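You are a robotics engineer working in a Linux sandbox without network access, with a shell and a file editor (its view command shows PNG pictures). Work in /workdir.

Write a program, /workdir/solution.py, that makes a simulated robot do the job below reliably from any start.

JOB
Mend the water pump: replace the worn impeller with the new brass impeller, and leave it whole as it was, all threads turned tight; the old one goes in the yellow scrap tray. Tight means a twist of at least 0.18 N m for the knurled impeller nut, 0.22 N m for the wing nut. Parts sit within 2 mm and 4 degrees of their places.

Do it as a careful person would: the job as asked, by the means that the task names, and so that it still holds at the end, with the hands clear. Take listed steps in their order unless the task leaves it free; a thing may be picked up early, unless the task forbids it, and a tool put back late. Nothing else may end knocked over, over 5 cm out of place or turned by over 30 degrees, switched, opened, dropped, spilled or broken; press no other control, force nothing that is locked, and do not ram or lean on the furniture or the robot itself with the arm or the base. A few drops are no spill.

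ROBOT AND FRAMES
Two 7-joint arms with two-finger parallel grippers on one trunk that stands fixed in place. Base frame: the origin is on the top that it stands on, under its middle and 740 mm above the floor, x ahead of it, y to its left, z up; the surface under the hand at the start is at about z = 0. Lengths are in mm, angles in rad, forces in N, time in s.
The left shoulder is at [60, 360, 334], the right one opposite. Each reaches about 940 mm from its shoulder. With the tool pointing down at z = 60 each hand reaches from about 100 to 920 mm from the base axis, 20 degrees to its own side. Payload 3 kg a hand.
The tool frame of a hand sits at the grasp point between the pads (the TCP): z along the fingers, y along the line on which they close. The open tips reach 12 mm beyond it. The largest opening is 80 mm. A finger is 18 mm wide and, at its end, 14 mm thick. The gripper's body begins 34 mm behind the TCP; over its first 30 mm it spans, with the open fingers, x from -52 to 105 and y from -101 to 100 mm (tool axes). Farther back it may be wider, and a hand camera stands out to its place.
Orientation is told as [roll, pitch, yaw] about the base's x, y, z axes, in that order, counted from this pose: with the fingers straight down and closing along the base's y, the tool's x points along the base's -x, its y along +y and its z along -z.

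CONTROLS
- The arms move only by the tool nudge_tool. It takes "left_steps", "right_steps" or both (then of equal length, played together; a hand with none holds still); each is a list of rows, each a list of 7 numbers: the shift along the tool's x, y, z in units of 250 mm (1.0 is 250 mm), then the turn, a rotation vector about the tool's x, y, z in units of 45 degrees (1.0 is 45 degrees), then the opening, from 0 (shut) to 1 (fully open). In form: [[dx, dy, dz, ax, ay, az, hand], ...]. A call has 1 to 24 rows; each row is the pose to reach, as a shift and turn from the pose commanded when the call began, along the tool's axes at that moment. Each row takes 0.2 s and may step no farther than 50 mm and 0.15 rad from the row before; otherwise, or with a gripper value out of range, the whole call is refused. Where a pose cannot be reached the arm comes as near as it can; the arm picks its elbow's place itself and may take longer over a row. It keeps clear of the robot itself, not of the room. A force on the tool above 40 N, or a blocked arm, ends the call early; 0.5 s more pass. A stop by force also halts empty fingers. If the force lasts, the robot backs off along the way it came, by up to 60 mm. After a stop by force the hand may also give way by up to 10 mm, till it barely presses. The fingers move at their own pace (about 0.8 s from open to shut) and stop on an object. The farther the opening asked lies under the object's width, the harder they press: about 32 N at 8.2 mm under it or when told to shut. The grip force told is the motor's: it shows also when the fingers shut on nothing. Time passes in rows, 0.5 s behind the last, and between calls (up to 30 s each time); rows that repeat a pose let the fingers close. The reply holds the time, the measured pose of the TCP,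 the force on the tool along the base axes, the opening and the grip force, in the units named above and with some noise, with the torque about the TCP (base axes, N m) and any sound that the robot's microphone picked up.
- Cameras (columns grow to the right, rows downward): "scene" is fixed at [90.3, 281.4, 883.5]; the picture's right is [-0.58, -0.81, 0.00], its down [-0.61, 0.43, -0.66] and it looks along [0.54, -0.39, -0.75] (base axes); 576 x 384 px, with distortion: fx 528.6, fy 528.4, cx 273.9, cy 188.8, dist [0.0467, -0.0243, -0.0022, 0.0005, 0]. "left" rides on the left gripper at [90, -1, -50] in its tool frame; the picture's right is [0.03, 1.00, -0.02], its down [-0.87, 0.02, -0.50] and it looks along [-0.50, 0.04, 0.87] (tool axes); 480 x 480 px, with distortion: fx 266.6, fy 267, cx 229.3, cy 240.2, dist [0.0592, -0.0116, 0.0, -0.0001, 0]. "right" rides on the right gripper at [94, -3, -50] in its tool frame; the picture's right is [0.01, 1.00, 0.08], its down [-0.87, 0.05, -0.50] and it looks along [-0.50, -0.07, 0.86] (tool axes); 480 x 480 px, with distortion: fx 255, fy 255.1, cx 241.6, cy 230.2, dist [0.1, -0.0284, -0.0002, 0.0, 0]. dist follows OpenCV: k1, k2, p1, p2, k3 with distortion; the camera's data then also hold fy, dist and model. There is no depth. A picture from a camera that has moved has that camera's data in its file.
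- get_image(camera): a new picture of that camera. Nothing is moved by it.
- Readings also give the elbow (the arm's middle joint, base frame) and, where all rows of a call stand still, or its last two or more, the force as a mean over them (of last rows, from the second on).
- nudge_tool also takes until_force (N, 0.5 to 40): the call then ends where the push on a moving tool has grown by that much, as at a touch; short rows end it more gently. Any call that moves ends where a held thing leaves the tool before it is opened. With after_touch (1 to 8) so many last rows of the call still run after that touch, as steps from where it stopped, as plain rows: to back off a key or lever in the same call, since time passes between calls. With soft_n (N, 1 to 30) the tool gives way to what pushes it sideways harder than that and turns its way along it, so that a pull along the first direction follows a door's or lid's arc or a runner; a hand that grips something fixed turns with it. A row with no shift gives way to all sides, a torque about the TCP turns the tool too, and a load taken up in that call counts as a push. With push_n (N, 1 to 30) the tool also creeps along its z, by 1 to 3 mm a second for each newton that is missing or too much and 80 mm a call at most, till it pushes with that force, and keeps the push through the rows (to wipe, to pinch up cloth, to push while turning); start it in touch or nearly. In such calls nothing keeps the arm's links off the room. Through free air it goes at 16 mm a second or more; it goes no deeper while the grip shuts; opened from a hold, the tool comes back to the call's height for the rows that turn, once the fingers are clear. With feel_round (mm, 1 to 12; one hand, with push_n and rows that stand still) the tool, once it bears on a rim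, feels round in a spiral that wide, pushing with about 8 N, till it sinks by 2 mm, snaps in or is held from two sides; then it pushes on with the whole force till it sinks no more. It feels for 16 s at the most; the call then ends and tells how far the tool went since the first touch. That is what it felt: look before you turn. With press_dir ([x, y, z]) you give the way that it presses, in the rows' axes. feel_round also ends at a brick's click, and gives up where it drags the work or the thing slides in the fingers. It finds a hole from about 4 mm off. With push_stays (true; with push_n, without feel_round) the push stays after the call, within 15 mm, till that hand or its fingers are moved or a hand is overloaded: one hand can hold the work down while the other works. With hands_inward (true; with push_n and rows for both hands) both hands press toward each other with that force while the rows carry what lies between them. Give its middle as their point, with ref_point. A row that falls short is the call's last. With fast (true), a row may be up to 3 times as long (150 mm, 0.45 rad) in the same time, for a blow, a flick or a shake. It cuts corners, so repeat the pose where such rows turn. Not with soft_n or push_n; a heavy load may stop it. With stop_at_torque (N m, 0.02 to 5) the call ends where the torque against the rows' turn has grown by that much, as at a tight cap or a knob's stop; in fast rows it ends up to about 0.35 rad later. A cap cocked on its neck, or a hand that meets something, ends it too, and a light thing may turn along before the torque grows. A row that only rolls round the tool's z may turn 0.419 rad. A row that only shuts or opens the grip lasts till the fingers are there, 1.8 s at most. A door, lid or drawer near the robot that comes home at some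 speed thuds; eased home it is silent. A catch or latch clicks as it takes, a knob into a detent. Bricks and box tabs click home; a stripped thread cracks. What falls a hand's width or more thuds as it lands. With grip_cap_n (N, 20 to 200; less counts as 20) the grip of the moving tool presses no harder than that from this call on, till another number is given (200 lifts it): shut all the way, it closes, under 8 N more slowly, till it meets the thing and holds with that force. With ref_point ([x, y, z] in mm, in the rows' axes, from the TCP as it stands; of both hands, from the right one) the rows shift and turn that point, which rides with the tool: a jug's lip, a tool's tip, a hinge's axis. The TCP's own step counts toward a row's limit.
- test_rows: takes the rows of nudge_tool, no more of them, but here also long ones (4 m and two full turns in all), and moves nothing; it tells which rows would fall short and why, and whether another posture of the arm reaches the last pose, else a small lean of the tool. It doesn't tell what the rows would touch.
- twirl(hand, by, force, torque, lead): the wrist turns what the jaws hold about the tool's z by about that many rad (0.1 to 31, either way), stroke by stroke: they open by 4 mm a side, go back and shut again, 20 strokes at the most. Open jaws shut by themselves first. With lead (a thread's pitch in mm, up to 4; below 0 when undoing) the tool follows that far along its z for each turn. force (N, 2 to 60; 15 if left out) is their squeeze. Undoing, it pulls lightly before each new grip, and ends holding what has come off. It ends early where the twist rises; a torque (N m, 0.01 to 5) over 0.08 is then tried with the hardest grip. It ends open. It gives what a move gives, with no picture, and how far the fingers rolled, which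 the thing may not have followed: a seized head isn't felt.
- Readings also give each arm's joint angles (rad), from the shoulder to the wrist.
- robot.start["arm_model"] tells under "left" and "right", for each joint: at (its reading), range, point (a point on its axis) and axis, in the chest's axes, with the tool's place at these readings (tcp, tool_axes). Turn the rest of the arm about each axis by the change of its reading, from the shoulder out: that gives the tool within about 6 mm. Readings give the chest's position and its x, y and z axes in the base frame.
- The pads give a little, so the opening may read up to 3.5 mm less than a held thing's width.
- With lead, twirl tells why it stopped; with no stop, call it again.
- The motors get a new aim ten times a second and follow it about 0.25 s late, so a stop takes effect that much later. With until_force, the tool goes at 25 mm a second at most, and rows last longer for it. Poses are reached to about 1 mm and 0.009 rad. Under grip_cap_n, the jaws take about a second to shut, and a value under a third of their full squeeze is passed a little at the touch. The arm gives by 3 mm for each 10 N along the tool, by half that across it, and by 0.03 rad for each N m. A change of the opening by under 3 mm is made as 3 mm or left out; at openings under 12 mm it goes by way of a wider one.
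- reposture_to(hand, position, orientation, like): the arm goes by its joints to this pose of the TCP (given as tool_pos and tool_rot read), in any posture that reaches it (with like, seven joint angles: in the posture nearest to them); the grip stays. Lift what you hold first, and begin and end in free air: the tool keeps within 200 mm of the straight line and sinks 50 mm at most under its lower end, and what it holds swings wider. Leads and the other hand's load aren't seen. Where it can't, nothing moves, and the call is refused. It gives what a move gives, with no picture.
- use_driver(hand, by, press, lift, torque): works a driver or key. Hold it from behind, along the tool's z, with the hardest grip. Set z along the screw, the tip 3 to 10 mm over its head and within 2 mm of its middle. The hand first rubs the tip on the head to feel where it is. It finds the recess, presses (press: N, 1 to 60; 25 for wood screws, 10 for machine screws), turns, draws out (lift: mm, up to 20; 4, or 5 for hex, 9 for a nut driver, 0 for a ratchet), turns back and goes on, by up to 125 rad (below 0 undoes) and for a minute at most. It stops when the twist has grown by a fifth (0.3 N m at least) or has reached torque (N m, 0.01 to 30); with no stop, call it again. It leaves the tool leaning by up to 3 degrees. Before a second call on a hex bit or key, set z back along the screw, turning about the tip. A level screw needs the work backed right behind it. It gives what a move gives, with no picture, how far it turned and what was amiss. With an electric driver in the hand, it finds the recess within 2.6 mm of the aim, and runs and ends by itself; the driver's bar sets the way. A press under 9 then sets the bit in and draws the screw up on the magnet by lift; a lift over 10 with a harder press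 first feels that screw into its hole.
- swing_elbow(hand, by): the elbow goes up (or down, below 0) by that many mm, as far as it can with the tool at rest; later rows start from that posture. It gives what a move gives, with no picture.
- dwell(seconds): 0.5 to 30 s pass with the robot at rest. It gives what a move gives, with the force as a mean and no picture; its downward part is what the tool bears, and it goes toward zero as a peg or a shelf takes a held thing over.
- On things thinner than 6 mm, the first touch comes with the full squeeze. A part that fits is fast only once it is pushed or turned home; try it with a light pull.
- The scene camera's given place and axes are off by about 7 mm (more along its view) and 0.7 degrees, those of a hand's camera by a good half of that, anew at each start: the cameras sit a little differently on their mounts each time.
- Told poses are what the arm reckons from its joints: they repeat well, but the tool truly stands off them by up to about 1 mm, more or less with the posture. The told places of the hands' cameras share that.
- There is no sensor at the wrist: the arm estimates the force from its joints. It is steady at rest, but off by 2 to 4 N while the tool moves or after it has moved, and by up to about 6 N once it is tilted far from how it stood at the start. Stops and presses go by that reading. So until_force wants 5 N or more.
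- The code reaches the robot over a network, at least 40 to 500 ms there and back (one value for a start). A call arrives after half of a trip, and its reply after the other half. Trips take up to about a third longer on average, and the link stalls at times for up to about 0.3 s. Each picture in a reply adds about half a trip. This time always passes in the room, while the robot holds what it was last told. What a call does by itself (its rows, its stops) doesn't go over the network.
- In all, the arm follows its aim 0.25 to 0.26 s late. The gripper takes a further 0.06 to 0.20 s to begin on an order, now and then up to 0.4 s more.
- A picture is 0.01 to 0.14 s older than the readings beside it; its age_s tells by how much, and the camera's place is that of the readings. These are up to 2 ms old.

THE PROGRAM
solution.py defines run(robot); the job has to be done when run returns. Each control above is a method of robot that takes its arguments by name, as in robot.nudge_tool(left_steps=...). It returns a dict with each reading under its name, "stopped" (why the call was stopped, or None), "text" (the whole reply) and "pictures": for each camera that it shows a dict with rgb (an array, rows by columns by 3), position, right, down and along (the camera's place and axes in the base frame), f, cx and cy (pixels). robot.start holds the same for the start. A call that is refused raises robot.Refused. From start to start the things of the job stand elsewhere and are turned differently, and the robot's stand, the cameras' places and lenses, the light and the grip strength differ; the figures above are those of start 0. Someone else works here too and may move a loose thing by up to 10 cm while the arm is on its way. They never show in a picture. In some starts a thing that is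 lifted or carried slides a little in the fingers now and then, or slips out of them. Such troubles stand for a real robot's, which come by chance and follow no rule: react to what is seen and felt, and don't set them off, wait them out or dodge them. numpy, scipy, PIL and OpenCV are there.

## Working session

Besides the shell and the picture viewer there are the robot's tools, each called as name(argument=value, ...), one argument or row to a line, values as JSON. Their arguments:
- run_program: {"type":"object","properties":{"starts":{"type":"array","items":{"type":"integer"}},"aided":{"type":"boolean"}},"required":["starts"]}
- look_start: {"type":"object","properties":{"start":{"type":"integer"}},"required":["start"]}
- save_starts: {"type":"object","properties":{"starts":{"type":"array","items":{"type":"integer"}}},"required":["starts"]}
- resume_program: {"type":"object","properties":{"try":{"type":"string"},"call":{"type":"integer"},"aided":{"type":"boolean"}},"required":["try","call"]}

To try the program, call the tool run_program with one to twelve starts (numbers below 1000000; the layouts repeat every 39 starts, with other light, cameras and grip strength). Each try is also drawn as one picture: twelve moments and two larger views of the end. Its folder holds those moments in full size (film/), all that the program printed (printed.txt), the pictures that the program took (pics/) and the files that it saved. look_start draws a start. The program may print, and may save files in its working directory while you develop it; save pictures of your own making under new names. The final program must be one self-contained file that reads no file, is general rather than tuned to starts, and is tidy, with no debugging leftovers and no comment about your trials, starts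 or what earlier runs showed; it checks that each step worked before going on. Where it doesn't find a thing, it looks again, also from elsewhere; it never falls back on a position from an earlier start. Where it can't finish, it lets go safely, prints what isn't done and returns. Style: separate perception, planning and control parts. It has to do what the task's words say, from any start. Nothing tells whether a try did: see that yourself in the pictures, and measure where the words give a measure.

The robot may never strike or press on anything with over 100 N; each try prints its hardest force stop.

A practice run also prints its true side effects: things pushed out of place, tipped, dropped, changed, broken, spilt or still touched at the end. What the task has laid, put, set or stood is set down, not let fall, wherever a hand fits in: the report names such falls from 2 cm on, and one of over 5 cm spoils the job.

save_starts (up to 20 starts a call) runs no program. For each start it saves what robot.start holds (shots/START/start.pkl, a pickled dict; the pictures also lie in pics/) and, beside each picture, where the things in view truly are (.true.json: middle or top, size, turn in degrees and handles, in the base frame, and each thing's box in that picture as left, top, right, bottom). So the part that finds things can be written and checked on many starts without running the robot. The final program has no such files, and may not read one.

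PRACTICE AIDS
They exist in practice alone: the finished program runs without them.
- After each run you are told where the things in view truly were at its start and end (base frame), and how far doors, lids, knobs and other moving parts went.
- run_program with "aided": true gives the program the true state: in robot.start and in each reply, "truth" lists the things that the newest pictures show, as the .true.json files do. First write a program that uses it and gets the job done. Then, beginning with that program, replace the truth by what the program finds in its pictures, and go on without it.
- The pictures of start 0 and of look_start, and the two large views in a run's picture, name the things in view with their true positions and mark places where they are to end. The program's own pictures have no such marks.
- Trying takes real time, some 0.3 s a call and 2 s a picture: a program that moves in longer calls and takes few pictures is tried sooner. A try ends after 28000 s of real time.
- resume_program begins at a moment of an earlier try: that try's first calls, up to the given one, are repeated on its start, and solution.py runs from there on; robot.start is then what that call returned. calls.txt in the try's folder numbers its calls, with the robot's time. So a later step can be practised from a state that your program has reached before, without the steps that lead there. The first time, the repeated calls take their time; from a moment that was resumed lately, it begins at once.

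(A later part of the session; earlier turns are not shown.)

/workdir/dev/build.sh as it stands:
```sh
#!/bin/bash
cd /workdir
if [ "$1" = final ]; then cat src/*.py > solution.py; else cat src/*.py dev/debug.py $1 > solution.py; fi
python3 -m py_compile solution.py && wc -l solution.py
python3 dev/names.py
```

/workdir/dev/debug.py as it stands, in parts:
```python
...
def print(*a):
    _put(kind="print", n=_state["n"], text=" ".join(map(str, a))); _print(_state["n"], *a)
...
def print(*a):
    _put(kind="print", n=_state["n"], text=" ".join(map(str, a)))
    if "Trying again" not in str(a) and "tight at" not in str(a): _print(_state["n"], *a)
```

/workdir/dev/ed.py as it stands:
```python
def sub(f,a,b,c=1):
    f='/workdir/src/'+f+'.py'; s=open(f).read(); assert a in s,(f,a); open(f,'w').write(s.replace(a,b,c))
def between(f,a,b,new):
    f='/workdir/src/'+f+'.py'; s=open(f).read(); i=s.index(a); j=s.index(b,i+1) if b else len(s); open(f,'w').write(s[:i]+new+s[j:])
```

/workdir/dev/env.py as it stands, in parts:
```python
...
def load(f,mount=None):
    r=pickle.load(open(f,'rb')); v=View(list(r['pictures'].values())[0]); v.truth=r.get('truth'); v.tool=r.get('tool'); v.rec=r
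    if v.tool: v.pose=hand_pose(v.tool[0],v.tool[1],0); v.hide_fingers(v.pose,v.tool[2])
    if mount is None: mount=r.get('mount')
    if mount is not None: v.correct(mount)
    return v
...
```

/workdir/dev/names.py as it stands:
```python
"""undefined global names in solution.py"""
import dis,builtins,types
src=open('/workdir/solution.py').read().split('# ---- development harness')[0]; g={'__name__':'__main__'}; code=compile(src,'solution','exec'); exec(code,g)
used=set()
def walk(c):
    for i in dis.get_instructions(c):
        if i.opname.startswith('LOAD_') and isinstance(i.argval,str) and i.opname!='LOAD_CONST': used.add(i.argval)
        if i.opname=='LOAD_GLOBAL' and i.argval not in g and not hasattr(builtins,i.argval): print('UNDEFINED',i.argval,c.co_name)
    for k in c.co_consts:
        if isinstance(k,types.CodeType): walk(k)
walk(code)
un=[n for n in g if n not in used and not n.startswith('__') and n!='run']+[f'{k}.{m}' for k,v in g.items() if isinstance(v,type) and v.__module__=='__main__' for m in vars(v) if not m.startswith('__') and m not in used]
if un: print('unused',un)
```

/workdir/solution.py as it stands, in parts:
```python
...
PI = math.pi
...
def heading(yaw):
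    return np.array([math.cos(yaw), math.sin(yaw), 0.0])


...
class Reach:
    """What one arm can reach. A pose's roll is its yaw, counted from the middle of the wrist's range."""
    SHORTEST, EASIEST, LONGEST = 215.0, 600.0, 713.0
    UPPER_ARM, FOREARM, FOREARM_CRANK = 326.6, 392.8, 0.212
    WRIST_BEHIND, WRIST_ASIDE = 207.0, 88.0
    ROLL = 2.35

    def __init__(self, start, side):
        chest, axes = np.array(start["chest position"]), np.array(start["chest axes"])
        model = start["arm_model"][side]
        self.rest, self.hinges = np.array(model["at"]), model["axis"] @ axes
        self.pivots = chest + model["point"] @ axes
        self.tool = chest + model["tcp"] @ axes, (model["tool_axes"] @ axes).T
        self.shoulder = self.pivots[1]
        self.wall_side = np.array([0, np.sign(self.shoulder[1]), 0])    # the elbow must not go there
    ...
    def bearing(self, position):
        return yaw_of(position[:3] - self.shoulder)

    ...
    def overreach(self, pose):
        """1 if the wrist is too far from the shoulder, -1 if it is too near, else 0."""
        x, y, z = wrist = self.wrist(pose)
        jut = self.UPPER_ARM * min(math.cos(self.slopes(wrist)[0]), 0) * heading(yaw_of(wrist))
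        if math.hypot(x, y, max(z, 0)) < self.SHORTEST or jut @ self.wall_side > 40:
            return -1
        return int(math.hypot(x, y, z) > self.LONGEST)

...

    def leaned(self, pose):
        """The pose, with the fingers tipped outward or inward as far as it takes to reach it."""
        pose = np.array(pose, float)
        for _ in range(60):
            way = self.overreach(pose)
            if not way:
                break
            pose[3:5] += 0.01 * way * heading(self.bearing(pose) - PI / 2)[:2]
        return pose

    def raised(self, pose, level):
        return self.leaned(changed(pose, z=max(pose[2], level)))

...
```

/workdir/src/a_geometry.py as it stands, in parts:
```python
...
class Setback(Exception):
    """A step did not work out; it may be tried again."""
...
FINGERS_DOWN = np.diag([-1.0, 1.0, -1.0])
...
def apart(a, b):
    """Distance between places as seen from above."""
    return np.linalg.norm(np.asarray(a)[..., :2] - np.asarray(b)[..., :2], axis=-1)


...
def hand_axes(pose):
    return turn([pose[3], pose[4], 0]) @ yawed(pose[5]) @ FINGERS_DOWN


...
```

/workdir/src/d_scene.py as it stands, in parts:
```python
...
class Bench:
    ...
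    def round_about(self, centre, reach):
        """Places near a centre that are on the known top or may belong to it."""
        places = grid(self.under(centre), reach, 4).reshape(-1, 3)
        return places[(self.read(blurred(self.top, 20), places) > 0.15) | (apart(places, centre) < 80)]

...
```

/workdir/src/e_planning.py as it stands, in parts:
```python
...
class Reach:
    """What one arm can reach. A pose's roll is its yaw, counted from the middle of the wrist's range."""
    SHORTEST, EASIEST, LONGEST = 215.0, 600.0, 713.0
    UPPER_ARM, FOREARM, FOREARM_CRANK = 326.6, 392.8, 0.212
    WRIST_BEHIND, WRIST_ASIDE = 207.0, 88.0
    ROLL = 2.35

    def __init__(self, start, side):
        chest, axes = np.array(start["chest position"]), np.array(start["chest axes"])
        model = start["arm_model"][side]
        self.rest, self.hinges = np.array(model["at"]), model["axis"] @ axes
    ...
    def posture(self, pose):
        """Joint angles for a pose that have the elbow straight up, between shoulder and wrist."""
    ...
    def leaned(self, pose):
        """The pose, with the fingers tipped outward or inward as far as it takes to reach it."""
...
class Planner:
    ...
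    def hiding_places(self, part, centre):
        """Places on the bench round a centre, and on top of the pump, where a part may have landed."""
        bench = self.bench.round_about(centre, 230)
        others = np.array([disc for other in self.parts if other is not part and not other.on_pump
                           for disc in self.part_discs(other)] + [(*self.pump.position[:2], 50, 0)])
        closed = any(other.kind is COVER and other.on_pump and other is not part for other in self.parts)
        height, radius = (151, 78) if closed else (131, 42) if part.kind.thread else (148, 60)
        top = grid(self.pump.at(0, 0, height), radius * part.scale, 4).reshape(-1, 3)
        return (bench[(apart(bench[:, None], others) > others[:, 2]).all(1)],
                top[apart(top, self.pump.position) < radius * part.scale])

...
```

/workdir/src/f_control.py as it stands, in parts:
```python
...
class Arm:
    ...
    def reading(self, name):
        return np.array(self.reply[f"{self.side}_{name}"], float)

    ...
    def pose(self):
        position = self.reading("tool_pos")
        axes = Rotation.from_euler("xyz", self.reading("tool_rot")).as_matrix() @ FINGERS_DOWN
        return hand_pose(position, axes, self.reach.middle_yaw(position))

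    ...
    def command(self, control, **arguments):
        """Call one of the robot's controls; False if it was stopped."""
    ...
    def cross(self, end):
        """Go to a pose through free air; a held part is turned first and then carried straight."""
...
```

```bash
cd /workdir/src; cat f_control.py g_survey.py h_hand.py
```

```text
# --------------------------------------------------------------------------------------
# Control: one arm
# --------------------------------------------------------------------------------------

BUMP, BRUSH, TOUCH = 14.0, 10.0, 7.0    # forces, in N, at which a move stops
SHUT, THINNEST = 0.0, 3.0               # openings


def stations(start, end, stride, swing):
    """Poses from start to end, in steps that a row may take."""
    span = end - start
    shift, lean, roll = np.linalg.norm(span[:3]), np.linalg.norm(span[3:5]), abs(span[5])
    count = max(shift / stride, (lean + roll) / min(swing, 0.14))
    if lean < 1e-9:
        count = min(count, max(shift / min(stride, 0.8), roll / swing))
    count = max(1, math.ceil(count))
    return [start + span * (k + 1) / count for k in range(count)]


class Arm:
    """Moves one hand by absolute poses, and keeps its last readings."""

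    def __init__(self, robot, side):
        self.robot, self.side, self.reply = robot, side, robot.start
        self.reach = Reach(robot.start, side)
        self.mount = np.zeros(6)    # the error of the camera's told place and axes
        self.aim, self.opening = self.pose, self.width  # as last commanded
        self.elbow_astray = False
        self.first_bearing = self.reach.bearing(self.aim)

    def reading(self, name):
        return np.array(self.reply[f"{self.side}_{name}"], float)

    @property
    def pose(self):
        position = self.reading("tool_pos")
        axes = Rotation.from_euler("xyz", self.reading("tool_rot")).as_matrix() @ FINGERS_DOWN
        return hand_pose(position, axes, self.reach.middle_yaw(position))

    @property
    def width(self):
        return float(self.reading("width"))

    @property
    def twist(self):
        return self.reading("moment")[2]

    def command(self, control, **arguments):
        """Call one of the robot's controls; False if it was stopped."""
        try:
            self.reply = control(**arguments)
        except self.robot.Refused as refusal:
            raise Refusal(f"the arm refused a move ({refusal})") from None
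        sideways = heading(self.reach.bearing(self.pose) + PI / 2)
        self.elbow_astray |= abs((self.reading("elbow") - self.reach.shoulder) @ sideways) > 70
        emptied = "left the tool" in str(self.reply["stopped"]) or self.reading("finger_force") < 5
        if emptied and self.opening == SHUT:
            self.aim = self.pose
            raise Setback("the part slipped out of the fingers")
        return not self.reply["stopped"]

    def play(self, poses, **options):
        """Run through the poses; False if the arm was stopped or fell short on the way."""
        for first in range(0, len(poses), 24):
            batch, axes = poses[first:first + 24], hand_axes(self.aim)
            rows = [np.r_[(pose[:3] - self.aim[:3]) @ axes / 250,
                          Rotation.from_matrix(axes.T @ hand_axes(pose)).as_rotvec() / (PI / 4),
                          np.clip(self.opening / WIDEST, 0, 1)].tolist() for pose in batch]
            ran = self.command(self.robot.nudge_tool, **{f"{self.side}_steps": rows}, **options)
            exact = ran and "push_n" not in options and "out of reach" not in self.reply["text"]
            self.aim = batch[-1] if exact else self.pose
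            if not ran or np.linalg.norm((self.aim - batch[-1])[:3]) > 4:
                return False
        return True

    def go(self, *poses, stride=45.0, swing=0.4, **options):
        """Go straight from pose to pose; False if the hand did not get there."""
        path = [self.aim]
        for pose in poses:
            path += stations(path[-1], pose, stride, swing)
        return self.play(path[1:], **options)

    def insist(self, *poses, **options):
        """Like go, but not getting there is a setback."""
        if self.go(*poses, **options):
            return
        raise Setback("the arm met something") if self.reply["stopped"] else Refusal("the arm fell short")

    def grip(self, opening):
        self.opening = opening
        self.play([self.aim])

    def swing_to(self, pose, halvings=2):
        """Move by the joints, so that the elbow stays up and away from the walls."""
        orientation = Rotation.from_matrix(hand_axes(pose) @ FINGERS_DOWN).as_euler("xyz")
        try:
            ran = self.command(self.robot.reposture_to, hand=self.side, position=pose[:3].tolist(),
                               orientation=orientation.tolist(), like=self.reach.posture(pose).tolist())
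        except Refusal:
            if not halvings:
                raise
            self.swing_to(self.reach.leaned((self.aim + pose) / 2), halvings - 1)
            return self.swing_to(pose, halvings - 1)
        self.aim, self.elbow_astray = pose if ran else self.pose, not ran
        if not ran:
            raise Setback("the arm met something")

    def cross(self, end):
        """Go to a pose through free air; a held part is turned first and then carried straight."""
        start = self.aim
        if self.opening != SHUT and (self.elbow_astray or np.linalg.norm(end[:3] - start[:3]) > 25):
            return self.swing_to(end)
        roll = self.reach.roll(end) - self.reach.roll(start)
        if self.elbow_astray or abs(roll) > 0.2:
            self.swing_to(changed(start, yaw=start[5] + roll))
        self.insist(end)

    def travel(self, pose, level, free_down_to=np.inf):
        """Up to a safe level, across, and down again while feeling for obstacles."""
        start, end = self.reach.raised(self.aim, level), self.reach.raised(pose, level)
        if start[2] > self.aim[2] + 2 or self.opening > self.width + 3:
            self.insist(start, stride=25)
        for stage in (*self.reach.detour(start, end), end):
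            self.cross(stage)
        if max(pose[2], free_down_to) < level - 30:
            self.insist(self.reach.leaned(changed(pose, z=max(pose[2], free_down_to))), stride=20)
        if pose[2] < self.aim[2]:
            self.insist(pose, stride=20, until_force=BUMP)

    def settle(self, pose):
        """Come down to a pose in stages, each making up for the error of the one before."""
        for height in (8, 4, 0):
            self.insist(changed(pose, rise=height), stride=5, until_force=BRUSH)
            if height:
                self.aim = self.aim + 0.7 * (self.pose - self.aim)

    def lower(self, pose):
        """Go down gently to a touch or a little past the pose; return the height left over it."""
        self.go(changed(pose, rise=-4), stride=1.5, until_force=TOUCH)
        return self.pose[2] - pose[2]

    def feel_in(self):
        """Feel round for the hole and push the held part down into it."""
        down = (-UP @ hand_axes(self.aim)).tolist()
        self.play([self.aim] * 3, push_n=8, feel_round=4, press_dir=down)

    def unload_twist(self, opening):
        """Open the fingers and return the clockwise twist that they were giving."""
        loaded = self.twist
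        self.grip(opening)
        return loaded - self.twist

    def look(self):
        view = View(self.robot.get_image(camera=self.side)["pictures"][self.side])
        view.correct(self.mount)
        view.hide_fingers(self.pose, self.width)
        return view

    def fold_away(self, work):
        """Draw the hand up and in, and turn it aside if the work is that near."""
        for bearing in self.first_bearing + np.sign(self.reach.shoulder[1]) * np.arange(0, 1.5, 0.1):
            position = self.reach.shoulder + 260 * heading(bearing) + 245 * UP
            if apart(position, work) > 350:
                break
        self.swing_to(upright_pose(position, bearing))


# --------------------------------------------------------------------------------------
# Control: the survey
# --------------------------------------------------------------------------------------

class Survey:
    """Finds the pump, chooses the arm to work with, and looks over the bench."""
    SHIFTS = np.array([(0, 0, 0), (60, 90, 0), (-70, 50, 0)])   # each round looks from elsewhere

    def __init__(self, robot):
        self.robot = robot
        self.arms = [Arm(robot, side) for side in ("left", "right")]
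        self.arm = None
        self.level = 380.0
        self.shifts = iter(self.SHIFTS)

    def choose_arm(self, *places):
        """Take the arm that reaches the places best, and get the other out of its way."""
        arm, idle = sorted(self.arms, key=lambda arm: arm.reach.effort(places).max())
        if arm is not self.arm:
            idle.fold_away(places[0])
        self.arm = arm
        arm.opening = WIDEST

    def look(self, target, height, roll, slant, tilt=0.0):
        with suppress(Refusal):
            self.arm.travel(self.arm.reach.viewpoint(target, height, roll, slant, tilt), self.level)
        return self.arm.look()

    def find_pump(self):
        """Look closely at the likeliest places, one after the other, till the pump is seen."""
        views = [View(picture) for picture in self.robot.start["pictures"].values()]
        tried = []
        while len(tried) < 8:
            spot = next(spot for spot in pump_candidates(views, 30)
                        if all(apart(spot, other) > 50 for other in tried))
            tried.append(spot)
            self.choose_arm(spot)
            for roll in (-self.arm.reach.roll_middle, self.arm.reach.roll_middle):
                views.append(self.look(spot + PUMP_TOP * UP, 240, roll, 0.35))
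                pump = sight_pump(views[-1], spot)
                if pump:
                    return pump
            views.append(View(self.robot.get_image(camera="scene")["pictures"]["scene"]))
        raise GiveUp("the pump was not found")

    def circle(self, pump):
        """Look at the pump from all round; measure it and the hand's camera."""
        arm = self.arm
        way = np.sign(arm.reach.roll_middle)
        middle = max(np.linalg.norm(pump.position) - 150, 275) * heading(yaw_of(pump.position))
        middle += yawed(pump.yaw) @ next(self.shifts)
        self.level = 330.0
        wide = [self.look(middle, height, way * roll, slant, tilt) for roll, (height, slant, tilt)
                in zip(np.linspace(-2.2, 2.2, 6), 3 * [(380, 0.52, 0), (415, 0.07, 0.45)])]
        pump, mount = measure_pump(wide, pump, arm.mount)
        self.level = working_level(pump)
        close = [self.look(pump.at(0, 0, PUMP_TOP), height, way * roll, slant) for roll, (height, slant)
                 in zip(np.linspace(2.2, -2.2, 4), 2 * [(120, 0.55), (95, 0.7)])]
        pump, arm.mount = measure_pump(wide + close, pump, mount)
        return pump, wide, close

    def map_out(self):
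        """Measure the pump, map the bench and find the loose things; return a planner for them."""
        pump = self.find_pump()
        self.choose_arm(pump.at(-STUD_OFFSET, 0, 0), pump.at(STUD_OFFSET, 0, 0))
        pump, wide, close = self.circle(pump)
        self.arm.reach.wall_side = heading(pump.yaw - PI / 2)
        bench = Bench(wide + close, pump)
        tray = find_tray(wide, bench)
        if not tray:
            raise Setback("the scrap tray is not in sight")
        spare = find_spare(wide, pump, bench, tray)
        if not spare:
            raise Setback("the brass impeller is not in sight")
        bench.add_top(tray.holds(bench.places) | (apart(bench.places, spare.position) < 50))
        return Planner(self.arm.reach, pump, bench, tray, [*pump.parts(), spare])

    def recover(self):
        if self.arm:
            self.arm.go(self.arm.reach.raised(self.arm.aim, self.level), stride=15)


# --------------------------------------------------------------------------------------
# Control: taking, carrying and putting down
# --------------------------------------------------------------------------------------

class Hand:
    """Moves among the things on the bench, and knows what it holds and how."""

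    def __init__(self, arm, plan):
        self.arm, self.plan = arm, plan
        self.held = self.hold = self.target = None

    def reach_to(self, pose, hang=TIP_LENGTH):
        """Bring the hand to a pose, passing over everything unless it is nearly there."""
        arm, plan, self.target = self.arm, self.plan, pose
        pose = arm.reach.leaned(pose)
        if apart(arm.aim, pose) < 20 and abs(arm.aim[5] - pose[5]) < 0.15:
            arm.insist(arm.reach.raised(pose, arm.aim[2]), pose, stride=20, until_force=BUMP)
        else:
            free_down_to = plan.bench.z + 75 + hang if apart(pose, plan.pump.position) > 170 else np.inf
            arm.travel(pose, plan.passing_level(arm.aim, pose, self.held, hang), free_down_to)

    def seize(self, part, narrowest, widest):
        """Shut the fingers on a part and lift it a little."""
        arm, grasp = self.arm, self.arm.aim
        arm.grip(SHUT)
        if not narrowest < arm.width < widest:
            part.lost = not part.on_pump
            raise Setback(f"the fingers missed the {part.name}")
        self.held, self.hold = part, Hold.of(part, arm.pose)
        if not arm.go(changed(grasp, rise=8), stride=1.6, until_force=BUMP):
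            arm.go(grasp)
            self.held = self.hold = None
            raise Setback(f"the {part.name} does not come away")

    def take(self, part, grasp):
        """Take a standing part, and draw it off its stud or shaft."""
        arm = self.arm
        arm.opening = opening_for(part)
        self.reach_to(changed(grasp, rise=(part.kind.height - part.kind.tips) * part.scale + 8))
        arm.settle(grasp)
        self.seize(part, 0.8 * part.width, 1.2 * part.width)
        self.hold.position[1] = 0   # the pads have centred it
        if part.on_pump:
            arm.insist(changed(grasp, rise=20 if part.kind.thread else 48), stride=5, until_force=BUMP)

    def bring_out(self, part):
        """Take a part that has toppled or lies awkwardly, and put it down in the open."""
        arm = self.arm
        grasp, arm.opening = self.plan.rough_grasp(part)
        self.reach_to(changed(grasp, rise=30))
        part.lost = True
        arm.lower(grasp)
        self.seize(part, THINNEST, WIDEST)
        self.put_aside()

    def put_aside(self):
        pose = self.plan.righting(self.held, self.hold)
        self.reach_to(changed(pose, rise=15), self.held.kind.height)
        self.arm.lower(pose)
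        self.release()

    def check_hold(self):
        """See how the part sits in the fingers now."""
        pose = self.arm.pose
        score, seen = locate_in_hand(self.arm.look(), self.hold.part_at(self.held, pose))
        if score > SEEN:
            self.hold = Hold.of(seen, pose)

    def height_over(self, goal):
        self.check_hold()
        return self.hold.part_at(self.held, self.arm.pose).position[2] - goal.position[2]

    def carry(self, goal, clear):
        """Bring the held part to a height over its goal; return the hand's pose at the goal."""
        part = self.held
        cost, pose = self.plan.placing(part, self.hold, goal)
        if cost >= IMPOSSIBLE:
            self.put_aside()
            raise Setback(f"the {part.name} needs another grip")
        self.reach_to(changed(pose, rise=clear + 14), self.hold.position[2])
        self.check_hold()
        yaw = goal.nearest_yaw(self.hold.part_at(part, pose).yaw)
        pose = self.hold.hand_for(goal.position, yawed(yaw), pose[5])
        self.arm.settle(changed(pose, rise=clear))
        return pose

    def set_down(self, goal):
        """Stand the held part on the bench or in the tray."""
        pose = self.carry(goal, 5)
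        if self.arm.lower(pose) > 4 and self.height_over(goal) > 4:
            raise Setback(f"something lies under the {self.held.name}")
        self.release()

    def put_on(self, goal):
        """Put the held part over its studs or shaft."""
        arm, part, kind = self.arm, self.held, self.held.kind
        depth = (kind.entry - kind.seat - kind.thread) * part.scale
        slack = min(0.45 * depth, 3.5)
        pose = self.carry(goal, depth + 3)
        if arm.lower(pose) > slack:
            arm.feel_in()
            if self.height_over(goal) > slack:
                raise Setback(f"the {part.name} does not go on")
        self.release()

    def part_with(self, fallen):
        """Note where the held part has left the fingers."""
        part, there = self.held, self.hold.part_at(self.held, self.arm.pose)
        part.position, part.axes, part.fallen = there.position, yawed(there.yaw), fallen
        part.lost |= fallen
        self.held = self.hold = None

    def release(self):
        self.part_with(fallen=False)
        self.arm.grip(self.arm.width + 12)
        self.arm.go(changed(self.arm.aim, rise=25), stride=7)

    def recover(self):
        """Find out whether the hand still holds its part, and get it clear."""
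        arm = self.arm
        if self.held:
            arm.grip(SHUT)
        if self.held and arm.width < THINNEST:
            self.part_with(fallen=True)
        elif self.target is not None:
            self.plan.shunned.append(self.target)
        self.target = None
        if not self.held:
            arm.grip(max(arm.opening, arm.width + 12))
        arm.go(arm.reach.raised(arm.aim, self.plan.level), stride=15)
        if self.held and self.held.lost:
            self.put_aside()

    def withdraw(self):
        """Put down whatever the hand still holds, and lift it clear."""
        if self.held:
            with suppress(Setback, GiveUp):
                self.put_aside()
        if self.held:
            self.arm.lower(changed(self.arm.aim, z=self.plan.bench.z + TIP_LENGTH))
            self.release()
        self.arm.insist(self.arm.reach.raised(self.arm.aim, self.plan.level + 60), stride=15)
        return True
```

```bash
cd /workdir/src; cat i_seek.py j_nuts.py k_job.py
```

```text
# --------------------------------------------------------------------------------------
# Control: looking for the parts
# --------------------------------------------------------------------------------------

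class Seeker:
    """Moves the hand's camera about to see where a part is now."""

    def __init__(self, hand):
        self.hand, self.arm, self.plan = hand, hand.arm, hand.plan

    def look(self, target, height, roll, slant):
        arm = self.arm
        pose = arm.reach.viewpoint(target, height, roll, slant)
        with suppress(Refusal):
            arm.travel(pose, self.plan.passing_level(arm.aim, pose, None, 0))
        return arm.look()

    @staticmethod
    def believe(part, score, seen, enough=SEEN):
        """Take a sighting for the part's pose if its score is good enough."""
        if score > enough:
            part.position, part.axes, part.lost = seen.position, seen.axes, False
        return score > enough

    def see_tray(self):
        plan = self.plan
        views = [self.look(plan.tray.position, plan.level + 110, roll, 0.12) for roll in (-0.9, 0.9)]
        plan.tray = find_tray(views, plan.bench) or plan.tray

    def see_on_pump(self, part):
        """Look at the part's seat from two sides; True if it is there."""
        roll = math.copysign(1.3, self.arm.reach.roll(self.arm.aim))
        height = self.plan.level + CAMERA_BEHIND - part.seat[2]
        slant = math.atan2(CAMERA_AHEAD, height)
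        views = [self.look(part.seat, height, roll * side, slant) for side in (1, -1)]
        return self.believe(part, *locate_on_seat(views, part))

    def see_on_bench(self, part, goal):
        """Look closely from where the hand would take the part; True if it stands there."""
        arm, plan = self.arm, self.plan
        beside = np.linalg.norm(arm.aim[:3] - part.position) < 80
        pose = arm.aim if beside else plan.grasp(part, goal)
        if pose is None:
            return self.believe(part, *self.inspect(part, part.middle), FOUND)
        arm.opening = opening_for(part)
        self.hand.reach_to(changed(pose, z=part.position[2] + part.kind.height + part.kind.radius / 2 + 42))
        arm.grip(WIDEST)
        ground = plan.bench.under(part.position)
        return self.believe(part, *locate_standing([arm.look()], part, ground, plan.tray))

    def inspect(self, part, middle):
        """Look at a place from three sides; return the part's score and pose there."""
        plan, views = self.plan, []
        self.arm.opening = WIDEST
        for roll in (2.1, 0, -2.1):
            with suppress(Refusal):
                self.hand.reach_to(plan.lookout(part, middle, roll))
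            views.append(self.arm.look())
        ground = middle - UP * part.height / 2
        if ground[2] > plan.bench.z + 60:
            standing = locate_on_seat(views, part)
        else:
            for view in views:
                view.hide(plan.pump.body())
            standing = locate_standing(views, part, plan.bench.under(ground), plan.tray)
        lying = locate_lying(views, part, ground, (-4, 0, 4))
        score, seen = standing if standing[0] > lying[0] - 0.06 else lying
        return score * plan.has_room(part, seen), seen

    def scan(self, part, centre):
        """Look round a place from above; return the likeliest poses of the part there."""
        plan, self.arm.opening = self.plan, WIDEST
        height = plan.level + CAMERA_BEHIND + 30 - centre[2]
        views = [self.look(centre, height, roll, 0.35) for roll in np.linspace(-2.2, 2.2, 4)]
        bench, top = plan.hiding_places(part, centre)
        guesses = guess_lying(views, part, top, (-6, 0, 6) if part.kind.thread else range(-18, 19, 6))
        for view in views:
            view.hide(plan.pump.body())
        guesses += guess_lying(views, part, bench, (0,))
        return [guess for score, guess in best_first(guesses)[:5]
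                if score > GLIMPSED and plan.has_room(part, guess)]

    def hunt(self, part):
        """Search the bench and the top of the pump, outward from where the part last was."""
        sightings, inspected = [], []
        for centre in self.plan.search_centres(part.position):
            for guess in self.scan(part, centre):
                if all(apart(guess.middle, place) > 15 for place in inspected):
                    inspected.append(guess.middle)
                    sightings.append(self.inspect(part, guess.middle))
                    if self.believe(part, *sightings[-1], FOUND):
                        return
        for score, seen in best_first(sightings):
            if self.plan.in_the_open(part, seen) and self.believe(part, score, seen):
                return
        raise GiveUp(f"the {part.name} was not found")

    def find(self, part, goal_for):
        """Look where a part should be, and search for it if it is not there."""
        if not part.lost:
            seen = self.see_on_pump(part) if part.on_pump else self.see_on_bench(part, goal_for(part))
            part.lost = not seen
        if part.lost:
            self.hunt(part)


# --------------------------------------------------------------------------------------
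# Control: turning the nuts
# --------------------------------------------------------------------------------------

UNDO, DO_UP = 1, -1
TWIST_LIMIT = {UNDO: 1.6, DO_UP: 0.5}


class NutDriver:
    """Turns a nut on the pump with the wrist, stroke by stroke.

    TIGHT is the twist that has to be felt, in N m; it leaves a margin for the readings' noise.
    """
    STROKE = TIGHT = HOVER = None

    def __init__(self, arm, nut, level, height, opening):
        self.arm, self.nut, self.level, self.opening = arm, nut, level, opening
        self.pitch, self.thread = nut.kind.pitch * nut.scale, nut.kind.thread * nut.scale
        self.middle = arm.reach.middle_yaw(nut.seat)
        self.seated = upright_pose(nut.seat + height * UP, self.middle)

    def stroke_ends(self, way):
        return self.middle - way * self.STROKE / 2, self.middle + way * self.STROKE / 2

    def engage(self, rise, yaw):
        """Bring the fingers down round the nut, which stands by rise over its seat."""
        self.arm.opening = self.opening
        self.arm.travel(changed(self.seated, rise + self.HOVER, yaw=yaw), self.level)
        self.arm.settle(changed(self.seated, rise, yaw=yaw))

    def spin(self, way, turns):
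        """Turn the nut; True if the fingers are left on it, ready to tighten it."""
        raise NotImplementedError

    def tighten(self):
        """Wind the nut home and let go of it; return the twist that it took."""
        raise NotImplementedError

    def let_go(self):
        """Open the fingers; return the clockwise twist that they were giving."""
        return self.arm.unload_twist(self.opening)

    def unscrew(self):
        self.spin(UNDO, max(self.thread - self.nut.rise, 0) / self.pitch + 1)
        self.let_go()

    def screw_down(self):
        """Turn the nut down its thread; return the twist that it took at the end."""
        ready = self.spin(DO_UP, max(self.nut.rise, 0) / self.pitch + 0.7)
        return self.tighten() if ready else 0.0


class WingNutDriver(NutDriver):
    """Turns a wing nut with the half open fingers as a fork, half a turn at each stroke."""
    STROKE, TIGHT, HOVER = PI + 0.4, 0.4, 18
    PLAY = 0.73     # of the wings in the fork, to each side

    def __init__(self, arm, nut, level):
        super().__init__(arm, nut, level, nut.height + 4.5, 20 * nut.scale)
        self.seated = changed(arm.reach.leaned(changed(self.seated, rise=20)), rise=-20)

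    def spin(self, way, turns):
        arm, nut = self.arm, self.nut
        first, last = self.stroke_ends(way)
        rise, highest = nut.rise, max(nut.rise, self.thread + 0.5)
        self.engage(rise, first + way * ((way * (nut.yaw - first) + 0.35) % PI - 0.35))
        for left in reversed(range(math.ceil(2 * turns) + 1)):
            if way == UNDO and not left:
                last = arm.reach.bearing(nut.seat) + self.PLAY  # leaves the wings easy to take
            share = max(0, abs(last - arm.aim[5]) - 0.4) / (2 * PI)
            rise = np.clip(rise + way * share * self.pitch, 0, highest)
            swing = 0.06 if way == DO_UP and rise <= 0.3 else 0.4
            if not arm.go(changed(self.seated, rise, yaw=last), swing=swing, stop_at_torque=TWIST_LIMIT[way]):
                return True
            eased, over = last - way * 0.14, rise + 12 + 35 * np.linalg.norm(self.seated[3:5])
            way_back = [changed(self.seated, height, yaw=yaw)
                        for height, yaw in ((rise, eased), (over, eased), (over, first), (rise, first))]
            anew = arm.elbow_astray
            if not arm.go(*way_back[:2 if anew or not left else 4], until_force=BUMP):
                break
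            if anew and left:
                self.engage(rise, first)
        return False

    def tighten(self):
        arm = self.arm
        for _ in range(15):
            height = min(arm.aim[2], self.seated[2] + 1)
            arm.go(changed(self.seated, z=height, yaw=arm.aim[5] - 0.035))
            if arm.twist > self.TIGHT + 0.27:
                return self.let_go()
        self.let_go()
        return 0.0

    def let_go(self):
        return self.arm.unload_twist(self.opening + 12)


class KnurledNutDriver(NutDriver):
    """Turns the knurled nut with a fresh grip at each stroke, till it has twice held firm."""
    STROKE, TIGHT, HOVER = 4.5, 0.24, 22

    def __init__(self, arm, nut, level):
        super().__init__(arm, nut, level, nut.kind.tips * nut.scale + TIP_LENGTH, nut.width + 10)

    def spin(self, way, turns):
        arm, nut = self.arm, self.nut
        first, last = self.stroke_ends(way)
        rise, highest = nut.rise, max(nut.rise, self.thread)
        share = self.STROKE / (2 * PI)
        self.engage(rise, first)
        for left in reversed(range(math.ceil(turns / share))):
            rise = np.clip(rise + way * share * self.pitch, 0, highest)
            arm.grip(SHUT)
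            if arm.width < 0.8 * nut.width:
                raise Setback(f"the fingers missed the {nut.name}")
            if not arm.go(changed(self.seated, rise, yaw=last), stop_at_torque=TWIST_LIMIT[way]):
                break
            self.let_go()
            if left and arm.elbow_astray:
                self.engage(rise, first)
            elif left:
                arm.insist(changed(self.seated, rise, yaw=first))
        return True

    def tighten(self):
        arm, twists = self.arm, [0.0]
        for more in (0.15, 0.2, 0.33, 0.1, 0.2, 0.15, 0.25):
            arm.grip(SHUT)
            arm.go(changed(arm.aim, yaw=arm.aim[5] - more), swing=0.05)
            twist = self.let_go()
            if min(twist, max(twists)) >= self.TIGHT:
                return twist
            twists.append(twist)
            if arm.aim[5] < self.middle - self.STROKE / 2:
                arm.insist(changed(arm.aim, yaw=arm.aim[5] + PI / 2))
        return 0.0


# --------------------------------------------------------------------------------------
# Control: the job
# --------------------------------------------------------------------------------------

def pursue(step, recover, tries):
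    """Repeat a step till it gives a result; after a setback, get clear first."""
    trouble = None
    for _ in range(tries):
        try:
            if trouble:
                recover()
            trouble = None
            result = step()
            if result:
                return result
        except Setback as setback:
            trouble = setback
            print(f"Trying again, as {setback}.")
    raise GiveUp(trouble or "it did not come right")


class Repair:
    """The steps of the job. Each looks first, and gives True only if it sees nothing left to do."""

    def __init__(self, arm, plan):
        self.arm, self.plan = arm, plan
        self.hand = Hand(arm, plan)
        self.seeker = Seeker(self.hand)

    def driver(self, nut):
        return (WingNutDriver if nut.kind is WING_NUT else KnurledNutDriver)(self.arm, nut, self.plan.level)

    def transfer(self, part, goal_for, put, arrived):
        """True if a part is seen at its goal; else take it and put it there."""
        hand = self.hand
        hand.target = None
        if not hand.held:
            self.seeker.find(part, goal_for)
            if arrived(part) and not part.fallen:
                return True
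            if part.on_pump and part.kind.thread:
                self.driver(part).unscrew()
                self.seeker.find(part, goal_for)
            grasp = self.plan.grasp(part, goal_for(part))
            if grasp is None:
                hand.bring_out(part)
                return False
            hand.take(part, grasp)
        put(goal_for(part))
        return False

    def park(self, part):
        return self.transfer(part, self.plan.parking, self.hand.set_down, self.plan.parked)

    def scrap(self, part):
        def put_in_tray(_):
            self.seeker.see_tray()
            self.hand.set_down(self.plan.scrapping(part))

        return self.transfer(part, self.plan.scrapping, put_in_tray, self.plan.scrapped)

    def fit(self, part):
        return self.transfer(part, self.plan.seating, self.hand.put_on, self.plan.pump.bears)

    def screw_on(self, nut):
        if not self.fit(nut):
            return False
        driver = self.driver(nut)
        if nut.rise < 1.2 and nut.twist >= driver.TIGHT:
            print(f"The {nut.name} is tight at {nut.twist:.2f} N m.")
            return True
        nut.twist = driver.screw_down()
        return False

    def steps(self):
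        """The job in its order: what each step is called, its method, and its part."""
        *wing_nuts, cover, nut, worn, spare = self.plan.parts
        return [*[("take off", self.park, part) for part in (*wing_nuts, cover, nut)],
                ("scrap", self.scrap, worn),
                ("fit", self.fit, spare),
                ("screw on", self.screw_on, nut),
                ("fit", self.fit, cover),
                *[("screw on", self.screw_on, part) for part in wing_nuts],
                ("check on", self.scrap, worn)]

    def run(self):
        steps = self.steps()
        try:
            while steps:
                _, method, part = steps[0]
                pursue(partial(method, part), self.hand.recover, tries=20)
                steps.pop(0)
            print("The pump is mended.")
        except Exception as reason:     # whatever went wrong, the hand must still let go safely
            left = ", ".join(f"{verb} the {part.name}" for verb, _, part in steps)
            print(f"Giving up, as {reason}. Not done: {left}.")
        try:
            pursue(self.hand.withdraw, self.hand.recover, tries=3)
        except GiveUp as reason:
            print(f"The hand may not be clear, as {reason}.")


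def run(robot):
    survey = Survey(robot)
    try:
        plan = pursue(survey.map_out, survey.recover, tries=len(Survey.SHIFTS))
    except GiveUp as reason:
        print(f"Giving up, as {reason}. Not done: the whole job.")
    else:
        Repair(survey.arm, plan).run()
```

```bash
cd /workdir/dev; cat ed.py; cat debug.py; grep -n "^ *91[01]\b" ../runs/047_start2/calls.txt | cut -c1-400; ls ../runs/047_start2 | head; cat x_rows.py | head -30
```

```text
def sub(f,a,b,c=1):
    f='/workdir/src/'+f+'.py'; s=open(f).read(); assert a in s,(f,a); open(f,'w').write(s.replace(a,b,c))
def between(f,a,b,new):
    f='/workdir/src/'+f+'.py'; s=open(f).read(); i=s.index(a); j=s.index(b,i+1) if b else len(s); open(f,'w').write(s[:i]+new+s[j:])


# ---- development harness ----
import pickle as _pk, sys as _sys, time as _time, traceback as _tb
_log = open("log.pkl", "wb")
_state = {"n": 0, "job": None}
def _put(**k):
    _pk.dump(k, _log); _log.flush()
def _stack():
    f = _sys._getframe(2); out = []
    while f:
        if f.f_globals is globals() and not f.f_code.co_name.startswith(("<", "_")): out.append(f.f_code.co_name)
        f = f.f_back
    return [n for n in out[::-1] if n not in ("run", "play", "go", "insist", "transfer", "command")]
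class _Proxy:
    def __init__(s, r): s._r = r; s.start = r.start; s.Refused = r.Refused
    def __getattr__(s, name):
        def _call(**kw):
            rep = getattr(s._r, name)(**kw); _state["n"] += 1; j = _state["job"]
            slim = {k: v for k, v in rep.items() if k != "pictures"}
            pics = {c: {k: v for k, v in p.items() if k != "rgb"} for c, p in (rep.get("pictures") or {}).items()}
            for c, p in (rep.get("pictures") or {}).items(): pics[c]["png"] = cv2.imencode(".png", np.asarray(p["rgb"], np.uint8))[1]
            arm = _state["survey"].arm
            _put(kind="call", n=_state["n"], name=name, kw=kw, rep=slim, pics=pics, stack=_stack(), cpu=_time.process_time(),
                 side=arm and arm.side, pose=arm and arm.pose, width=arm and arm.width, mount=arm and arm.mount,
                 held=j and j.held and j.held.name, hold=j and j.hold and (j.hold.position.copy(), j.hold.axes.copy()))
            return rep
        return _call
def _wrap(name):
    f = globals()[name]
    def _g(*a, **k):
        r = f(*a, **k)
        def flat(x):
            if isinstance(x, Part): return dict(name=x.name, position=x.position, axes=x.axes, seat=x.seat, scale=x.scale)
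            if isinstance(x, (Pump, Tray, Hold)): return dict(vars(x))
            if isinstance(x, (tuple, list)): return [flat(y) for y in x]
            return x if isinstance(x, (float, int, np.ndarray, np.floating, str, type(None))) else None
        _put(kind="see", n=_state["n"], name=name, result=flat(r), args=flat(a), stack=_stack())
        return r
    globals()[name] = _g
for _n in ("sight_pump", "measure_pump", "find_tray", "locate_on_seat", "locate_in_hand", "locate_standing", "locate_lying"):
    if _n in globals(): _wrap(_n)
def _spy(cls, key):
    init = cls.__init__
    def _init2(s, *a): init(s, *a); _state[key] = s
    cls.__init__ = _init2
_spy(Hand, "job"); _spy(Survey, "survey")
_print = print
def print(*a):
    _put(kind="print", n=_state["n"], text=" ".join(map(str, a))); _print(_state["n"], *a)
_run = run
def run(robot):
    _put(kind="start", rep={k: v for k, v in robot.start.items() if k != "pictures"})
    try: _run(_Proxy(robot))
    except Exception as e: print("CRASH", repr(e)[:200], [f"{f.name}:{f.lineno}" for f in _tb.extract_tb(e.__traceback__)[-4:]])
    j = _state["job"]
    if j and j.plan: _put(kind="bench", top=np.packbits(j.plan.bench.top), shape=j.plan.bench.top.shape, wood=j.plan.bench.wood, standing=j.plan.bench.leaflet)
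def print(*a):
    _put(kind="print", n=_state["n"], text=" ".join(map(str, a)))
    if "Trying again" not in str(a) and "tight at" not in str(a): _print(_state["n"], *a)
910:910 2167.7 s reposture_to
911:911 2168.6 s nudge_tool
calls.txt
film
film.png
log.pkl
pics
printed.txt
solution.py

def _x(self):
    arm = self.arm = self.arms[1]
    p = np.array([13., -146, -10 + 14.5 * 1.02])
    mid = arm.reach.middle_yaw(p)
    _print('mid', mid, 'aim', arm.aim.round(2))
    for yaw in mid + np.arange(-4, 5) * 0.55:
        line = ''
        for pitch in (-0.5, -0.35, -0.2, 0, 0.2, 0.35, 0.5):
            pose = pitched_pose(p, yaw, pitch)
            axes = hand_axes(arm.aim)
            path = [(arm.aim + changed(pose, z=150)) / 2, changed(pose, z=150), changed(pose, rise=60), pose]
            rows = [np.r_[(q[:3] - arm.aim[:3]) @ axes / 250, Rotation.from_matrix(axes.T @ hand_axes(q)).as_rotvec() / (PI / 4), 0.5].tolist() for q in path]
            t = self.robot.test_rows(right_steps=rows)['text']
            line += ' | %s%s' % ('A' if arm.reach.allows(pose) else '-', t[:0])
            _put(kind='print', n=0, text=f'{yaw:.2f} {pitch} {arm.reach.allows(pose)} {t}')
Repair.run = _x
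```

```bash
cd /workdir/dev; rm -rf src_046; cp -r ../src src_046
python - <<'E'
from ed import *
between('f_control','    def swing_to(self','    def cross(self','''    def reposture(self, pose, joints):
        orientation = Rotation.from_matrix(hand_axes(pose) @ FINGERS_DOWN).as_euler("xyz")
        ran = self.command(self.robot.reposture_to, hand=self.side, position=pose[:3].tolist(),
                           orientation=orientation.tolist(), like=joints.tolist())
        self.aim, self.elbow_astray = pose if ran else self.pose, not ran
        return ran

    def swing_to(self, pose, halvings=2):
        """Move by the joints, so that the elbow stays up and away from the walls; go back if stopped."""
        start, joints = self.aim, self.reading("joint angles")
        try:
            ran = self.reposture(pose, self.reach.posture(pose))
        except Refusal:
            if not halvings:
                raise
            self.swing_to(self.reach.leaned((start + pose) / 2), halvings - 1)
            return self.swing_to(pose, halvings - 1)
        if not ran:
            self.reposture(start, joints)
            raise Setback("the arm met something")

''')
sub('e_planning','''        bench = self.bench.round_about(centre, 230)
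''','''        bench = self.bench.round_about(centre, 230)
        bench = bench[apart(bench, self.reach.shoulder) < Reach.FARTHEST]
''')
sub('e_planning','SHORTEST, EASIEST, LONGEST = 215.0, 600.0, 713.0','''SHORTEST, LONGEST = 215.0, 713.0    # from the shoulder to the wrist
    EASIEST, FARTHEST = 600.0, 880.0    # from the shoulder to a thing on the bench, as seen from above''')
import pickle
f=open('../runs/047_start2/log.pkl','rb')
while True:
    try: e=pickle.load(f)
    except EOFError: break
    if e['kind']=='call' and e['n'] in (909,910): print(e['n'],e['kw'] if e['n']==910 else '', e['pose'], e['rep']['right_joint angles'], e['rep']['text'][:400])
E
```

```text
909  [ 9.75800000e+02 -2.12900000e+02  2.23200000e+02  1.43279083e-01
 -8.91219277e-01  3.03728666e+00] [0.136, 1.147, 0.045, 0.778, -0.073, 0.316, -2.843] time_s: 2162.2
left_tool_pos: [313.0, 300.7, 578.6]
left_tool_rot: [0.002, -0.002, -0.23]
left_force: [0.1, 1.2, -1.9]
left_moment: [-0.19, -0.25, -0.26]
left_width: 80.0
left_finger_force: 0.1
left_joint angles: [0.211, -0.834, 0.009, 2.145, 0.007, 1.827, -0.01]
left_elbow: [-115.0, 397.0, 607.1]
right_tool_pos: [975.7, -212.7, 273.5]
right_tool_rot: [-0.319, 0.859, 2.89]
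right_force: [-1.1, 4.3,
910 {'hand': 'right', 'position': [987.8311914354122, -207.53009104475495, 273.9495949539978], 'orientation': [-1.9615379871242817, 0.23760195449827215, 1.637673730427206], 'like': [0.16260249472109006, 1.566081112333304, 3.283087760241098e-05, 0.46705784925260857, -0.0010331111367752285, -0.6991229668425778, -1.826065958071759]} [ 9.75700000e+02 -2.12700000e+02  2.73500000e+02  1.43414668e-01
 -8.90269003e-01  3.03709305e+00] [-0.08, 1.527, 1.086, 0.466, 2.044, 0.531, 0.752] time_s: 2167.7
left_tool_pos: [312.9, 300.8, 578.6]
left_tool_rot: [0.002, -0.002, -0.23]
left_force: [1.1, 1.9, -2.6]
left_moment: [-0.16, -0.04, -0.23]
left_width: 80.0
left_finger_force: 0.0
left_joint angles: [0.211, -0.834, 0.009, 2.147, 0.007, 1.827, -0.01]
left_elbow: [-115.0, 397.0, 607.1]
right_tool_pos: [982.1, -182.5, 270.7]
right_tool_rot: [-2.066, 0.738, 1.548]
right_force: [-0.4, 2.0
```

```bash
cd /workdir/dev
python - <<'E'
from ed import *
between('e_planning','    def leaned(self','    def raised(self','''    def leaned(self, pose):
        """The pose, with the fingers tipped outward or inward as far as it takes to reach it."""
        pose, outward = np.array(pose, float), heading(self.bearing(pose) - PI / 2)[:2]
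        for _ in range(60):
            way = self.overreach(pose)
            if not way or way * pose[3:5] @ outward > self.LEAN:
                break
            pose[3:5] += 0.01 * way * outward
        return pose

''')
sub('e_planning','    ROLL = 2.35\n','    ROLL, LEAN = 2.35, 0.9\n')
E
./build.sh final; awk 'length>110' ../solution.py | head; grep -n "truth\|pickle\|open(" ../solution.py | head; diff <(cat src_046/*.py) ../solution.py
```

```text
2028 solution.py
1084:    def in_the_open(self, part, seen):
1767:            if self.plan.in_the_open(part, seen) and self.believe(part, score, seen):
888c888,889
<     SHORTEST, EASIEST, LONGEST = 215.0, 600.0, 713.0
---
>     SHORTEST, LONGEST = 215.0, 713.0    # from the shoulder to the wrist
>     EASIEST, FARTHEST = 600.0, 880.0    # from the shoulder to a thing on the bench, as seen from above
891c892
<     ROLL = 2.35
---
>     ROLL, LEAN = 2.35, 0.9
968c969
<         pose = np.array(pose, float)
---
>         pose, outward = np.array(pose, float), heading(self.bearing(pose) - PI / 2)[:2]
971c972
<             if not way:
---
>             if not way or way * pose[3:5] @ outward > self.LEAN:
973c974
<             pose[3:5] += 0.01 * way * heading(self.bearing(pose) - PI / 2)[:2]
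---
>             pose[3:5] += 0.01 * way * outward
1206a1208
>         bench = bench[apart(bench, self.reach.shoulder) < Reach.FARTHEST]
1364,1365c1366
<     def swing_to(self, pose, halvings=2):
<         """Move by the joints, so that the elbow stays up and away from the walls."""
---
>     def reposture(self, pose, joints):
1366a1368,1375
>         ran = self.command(self.robot.reposture_to, hand=self.side, position=pose[:3].tolist(),
>                            orientation=orientation.tolist(), like=joints.tolist())
>         self.aim, self.elbow_astray = pose if ran else self.pose, not ran
>         return ran
> 
>     def swing_to(self, pose, halvings=2):
>         """Move by the joints, so that the elbow stays up and away from the walls; go back if stopped."""
>         start, joints = self.aim, self.reading("joint angles")
1368,1369c1377
<             ran = self.command(self.robot.reposture_to, hand=self.side, position=pose[:3].tolist(),
<                                orientation=orientation.tolist(), like=self.reach.posture(pose).tolist())
---
>             ran = self.reposture(pose, self.reach.posture(pose))
1373c1381
<             self.swing_to(self.reach.leaned((self.aim + pose) / 2), halvings - 1)
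---
>             self.swing_to(self.reach.leaned((start + pose) / 2), halvings - 1)
1375d1382
<         self.aim, self.elbow_astray = pose if ran else self.pose, not ran
1376a1384
>             self.reposture(start, joints)
```

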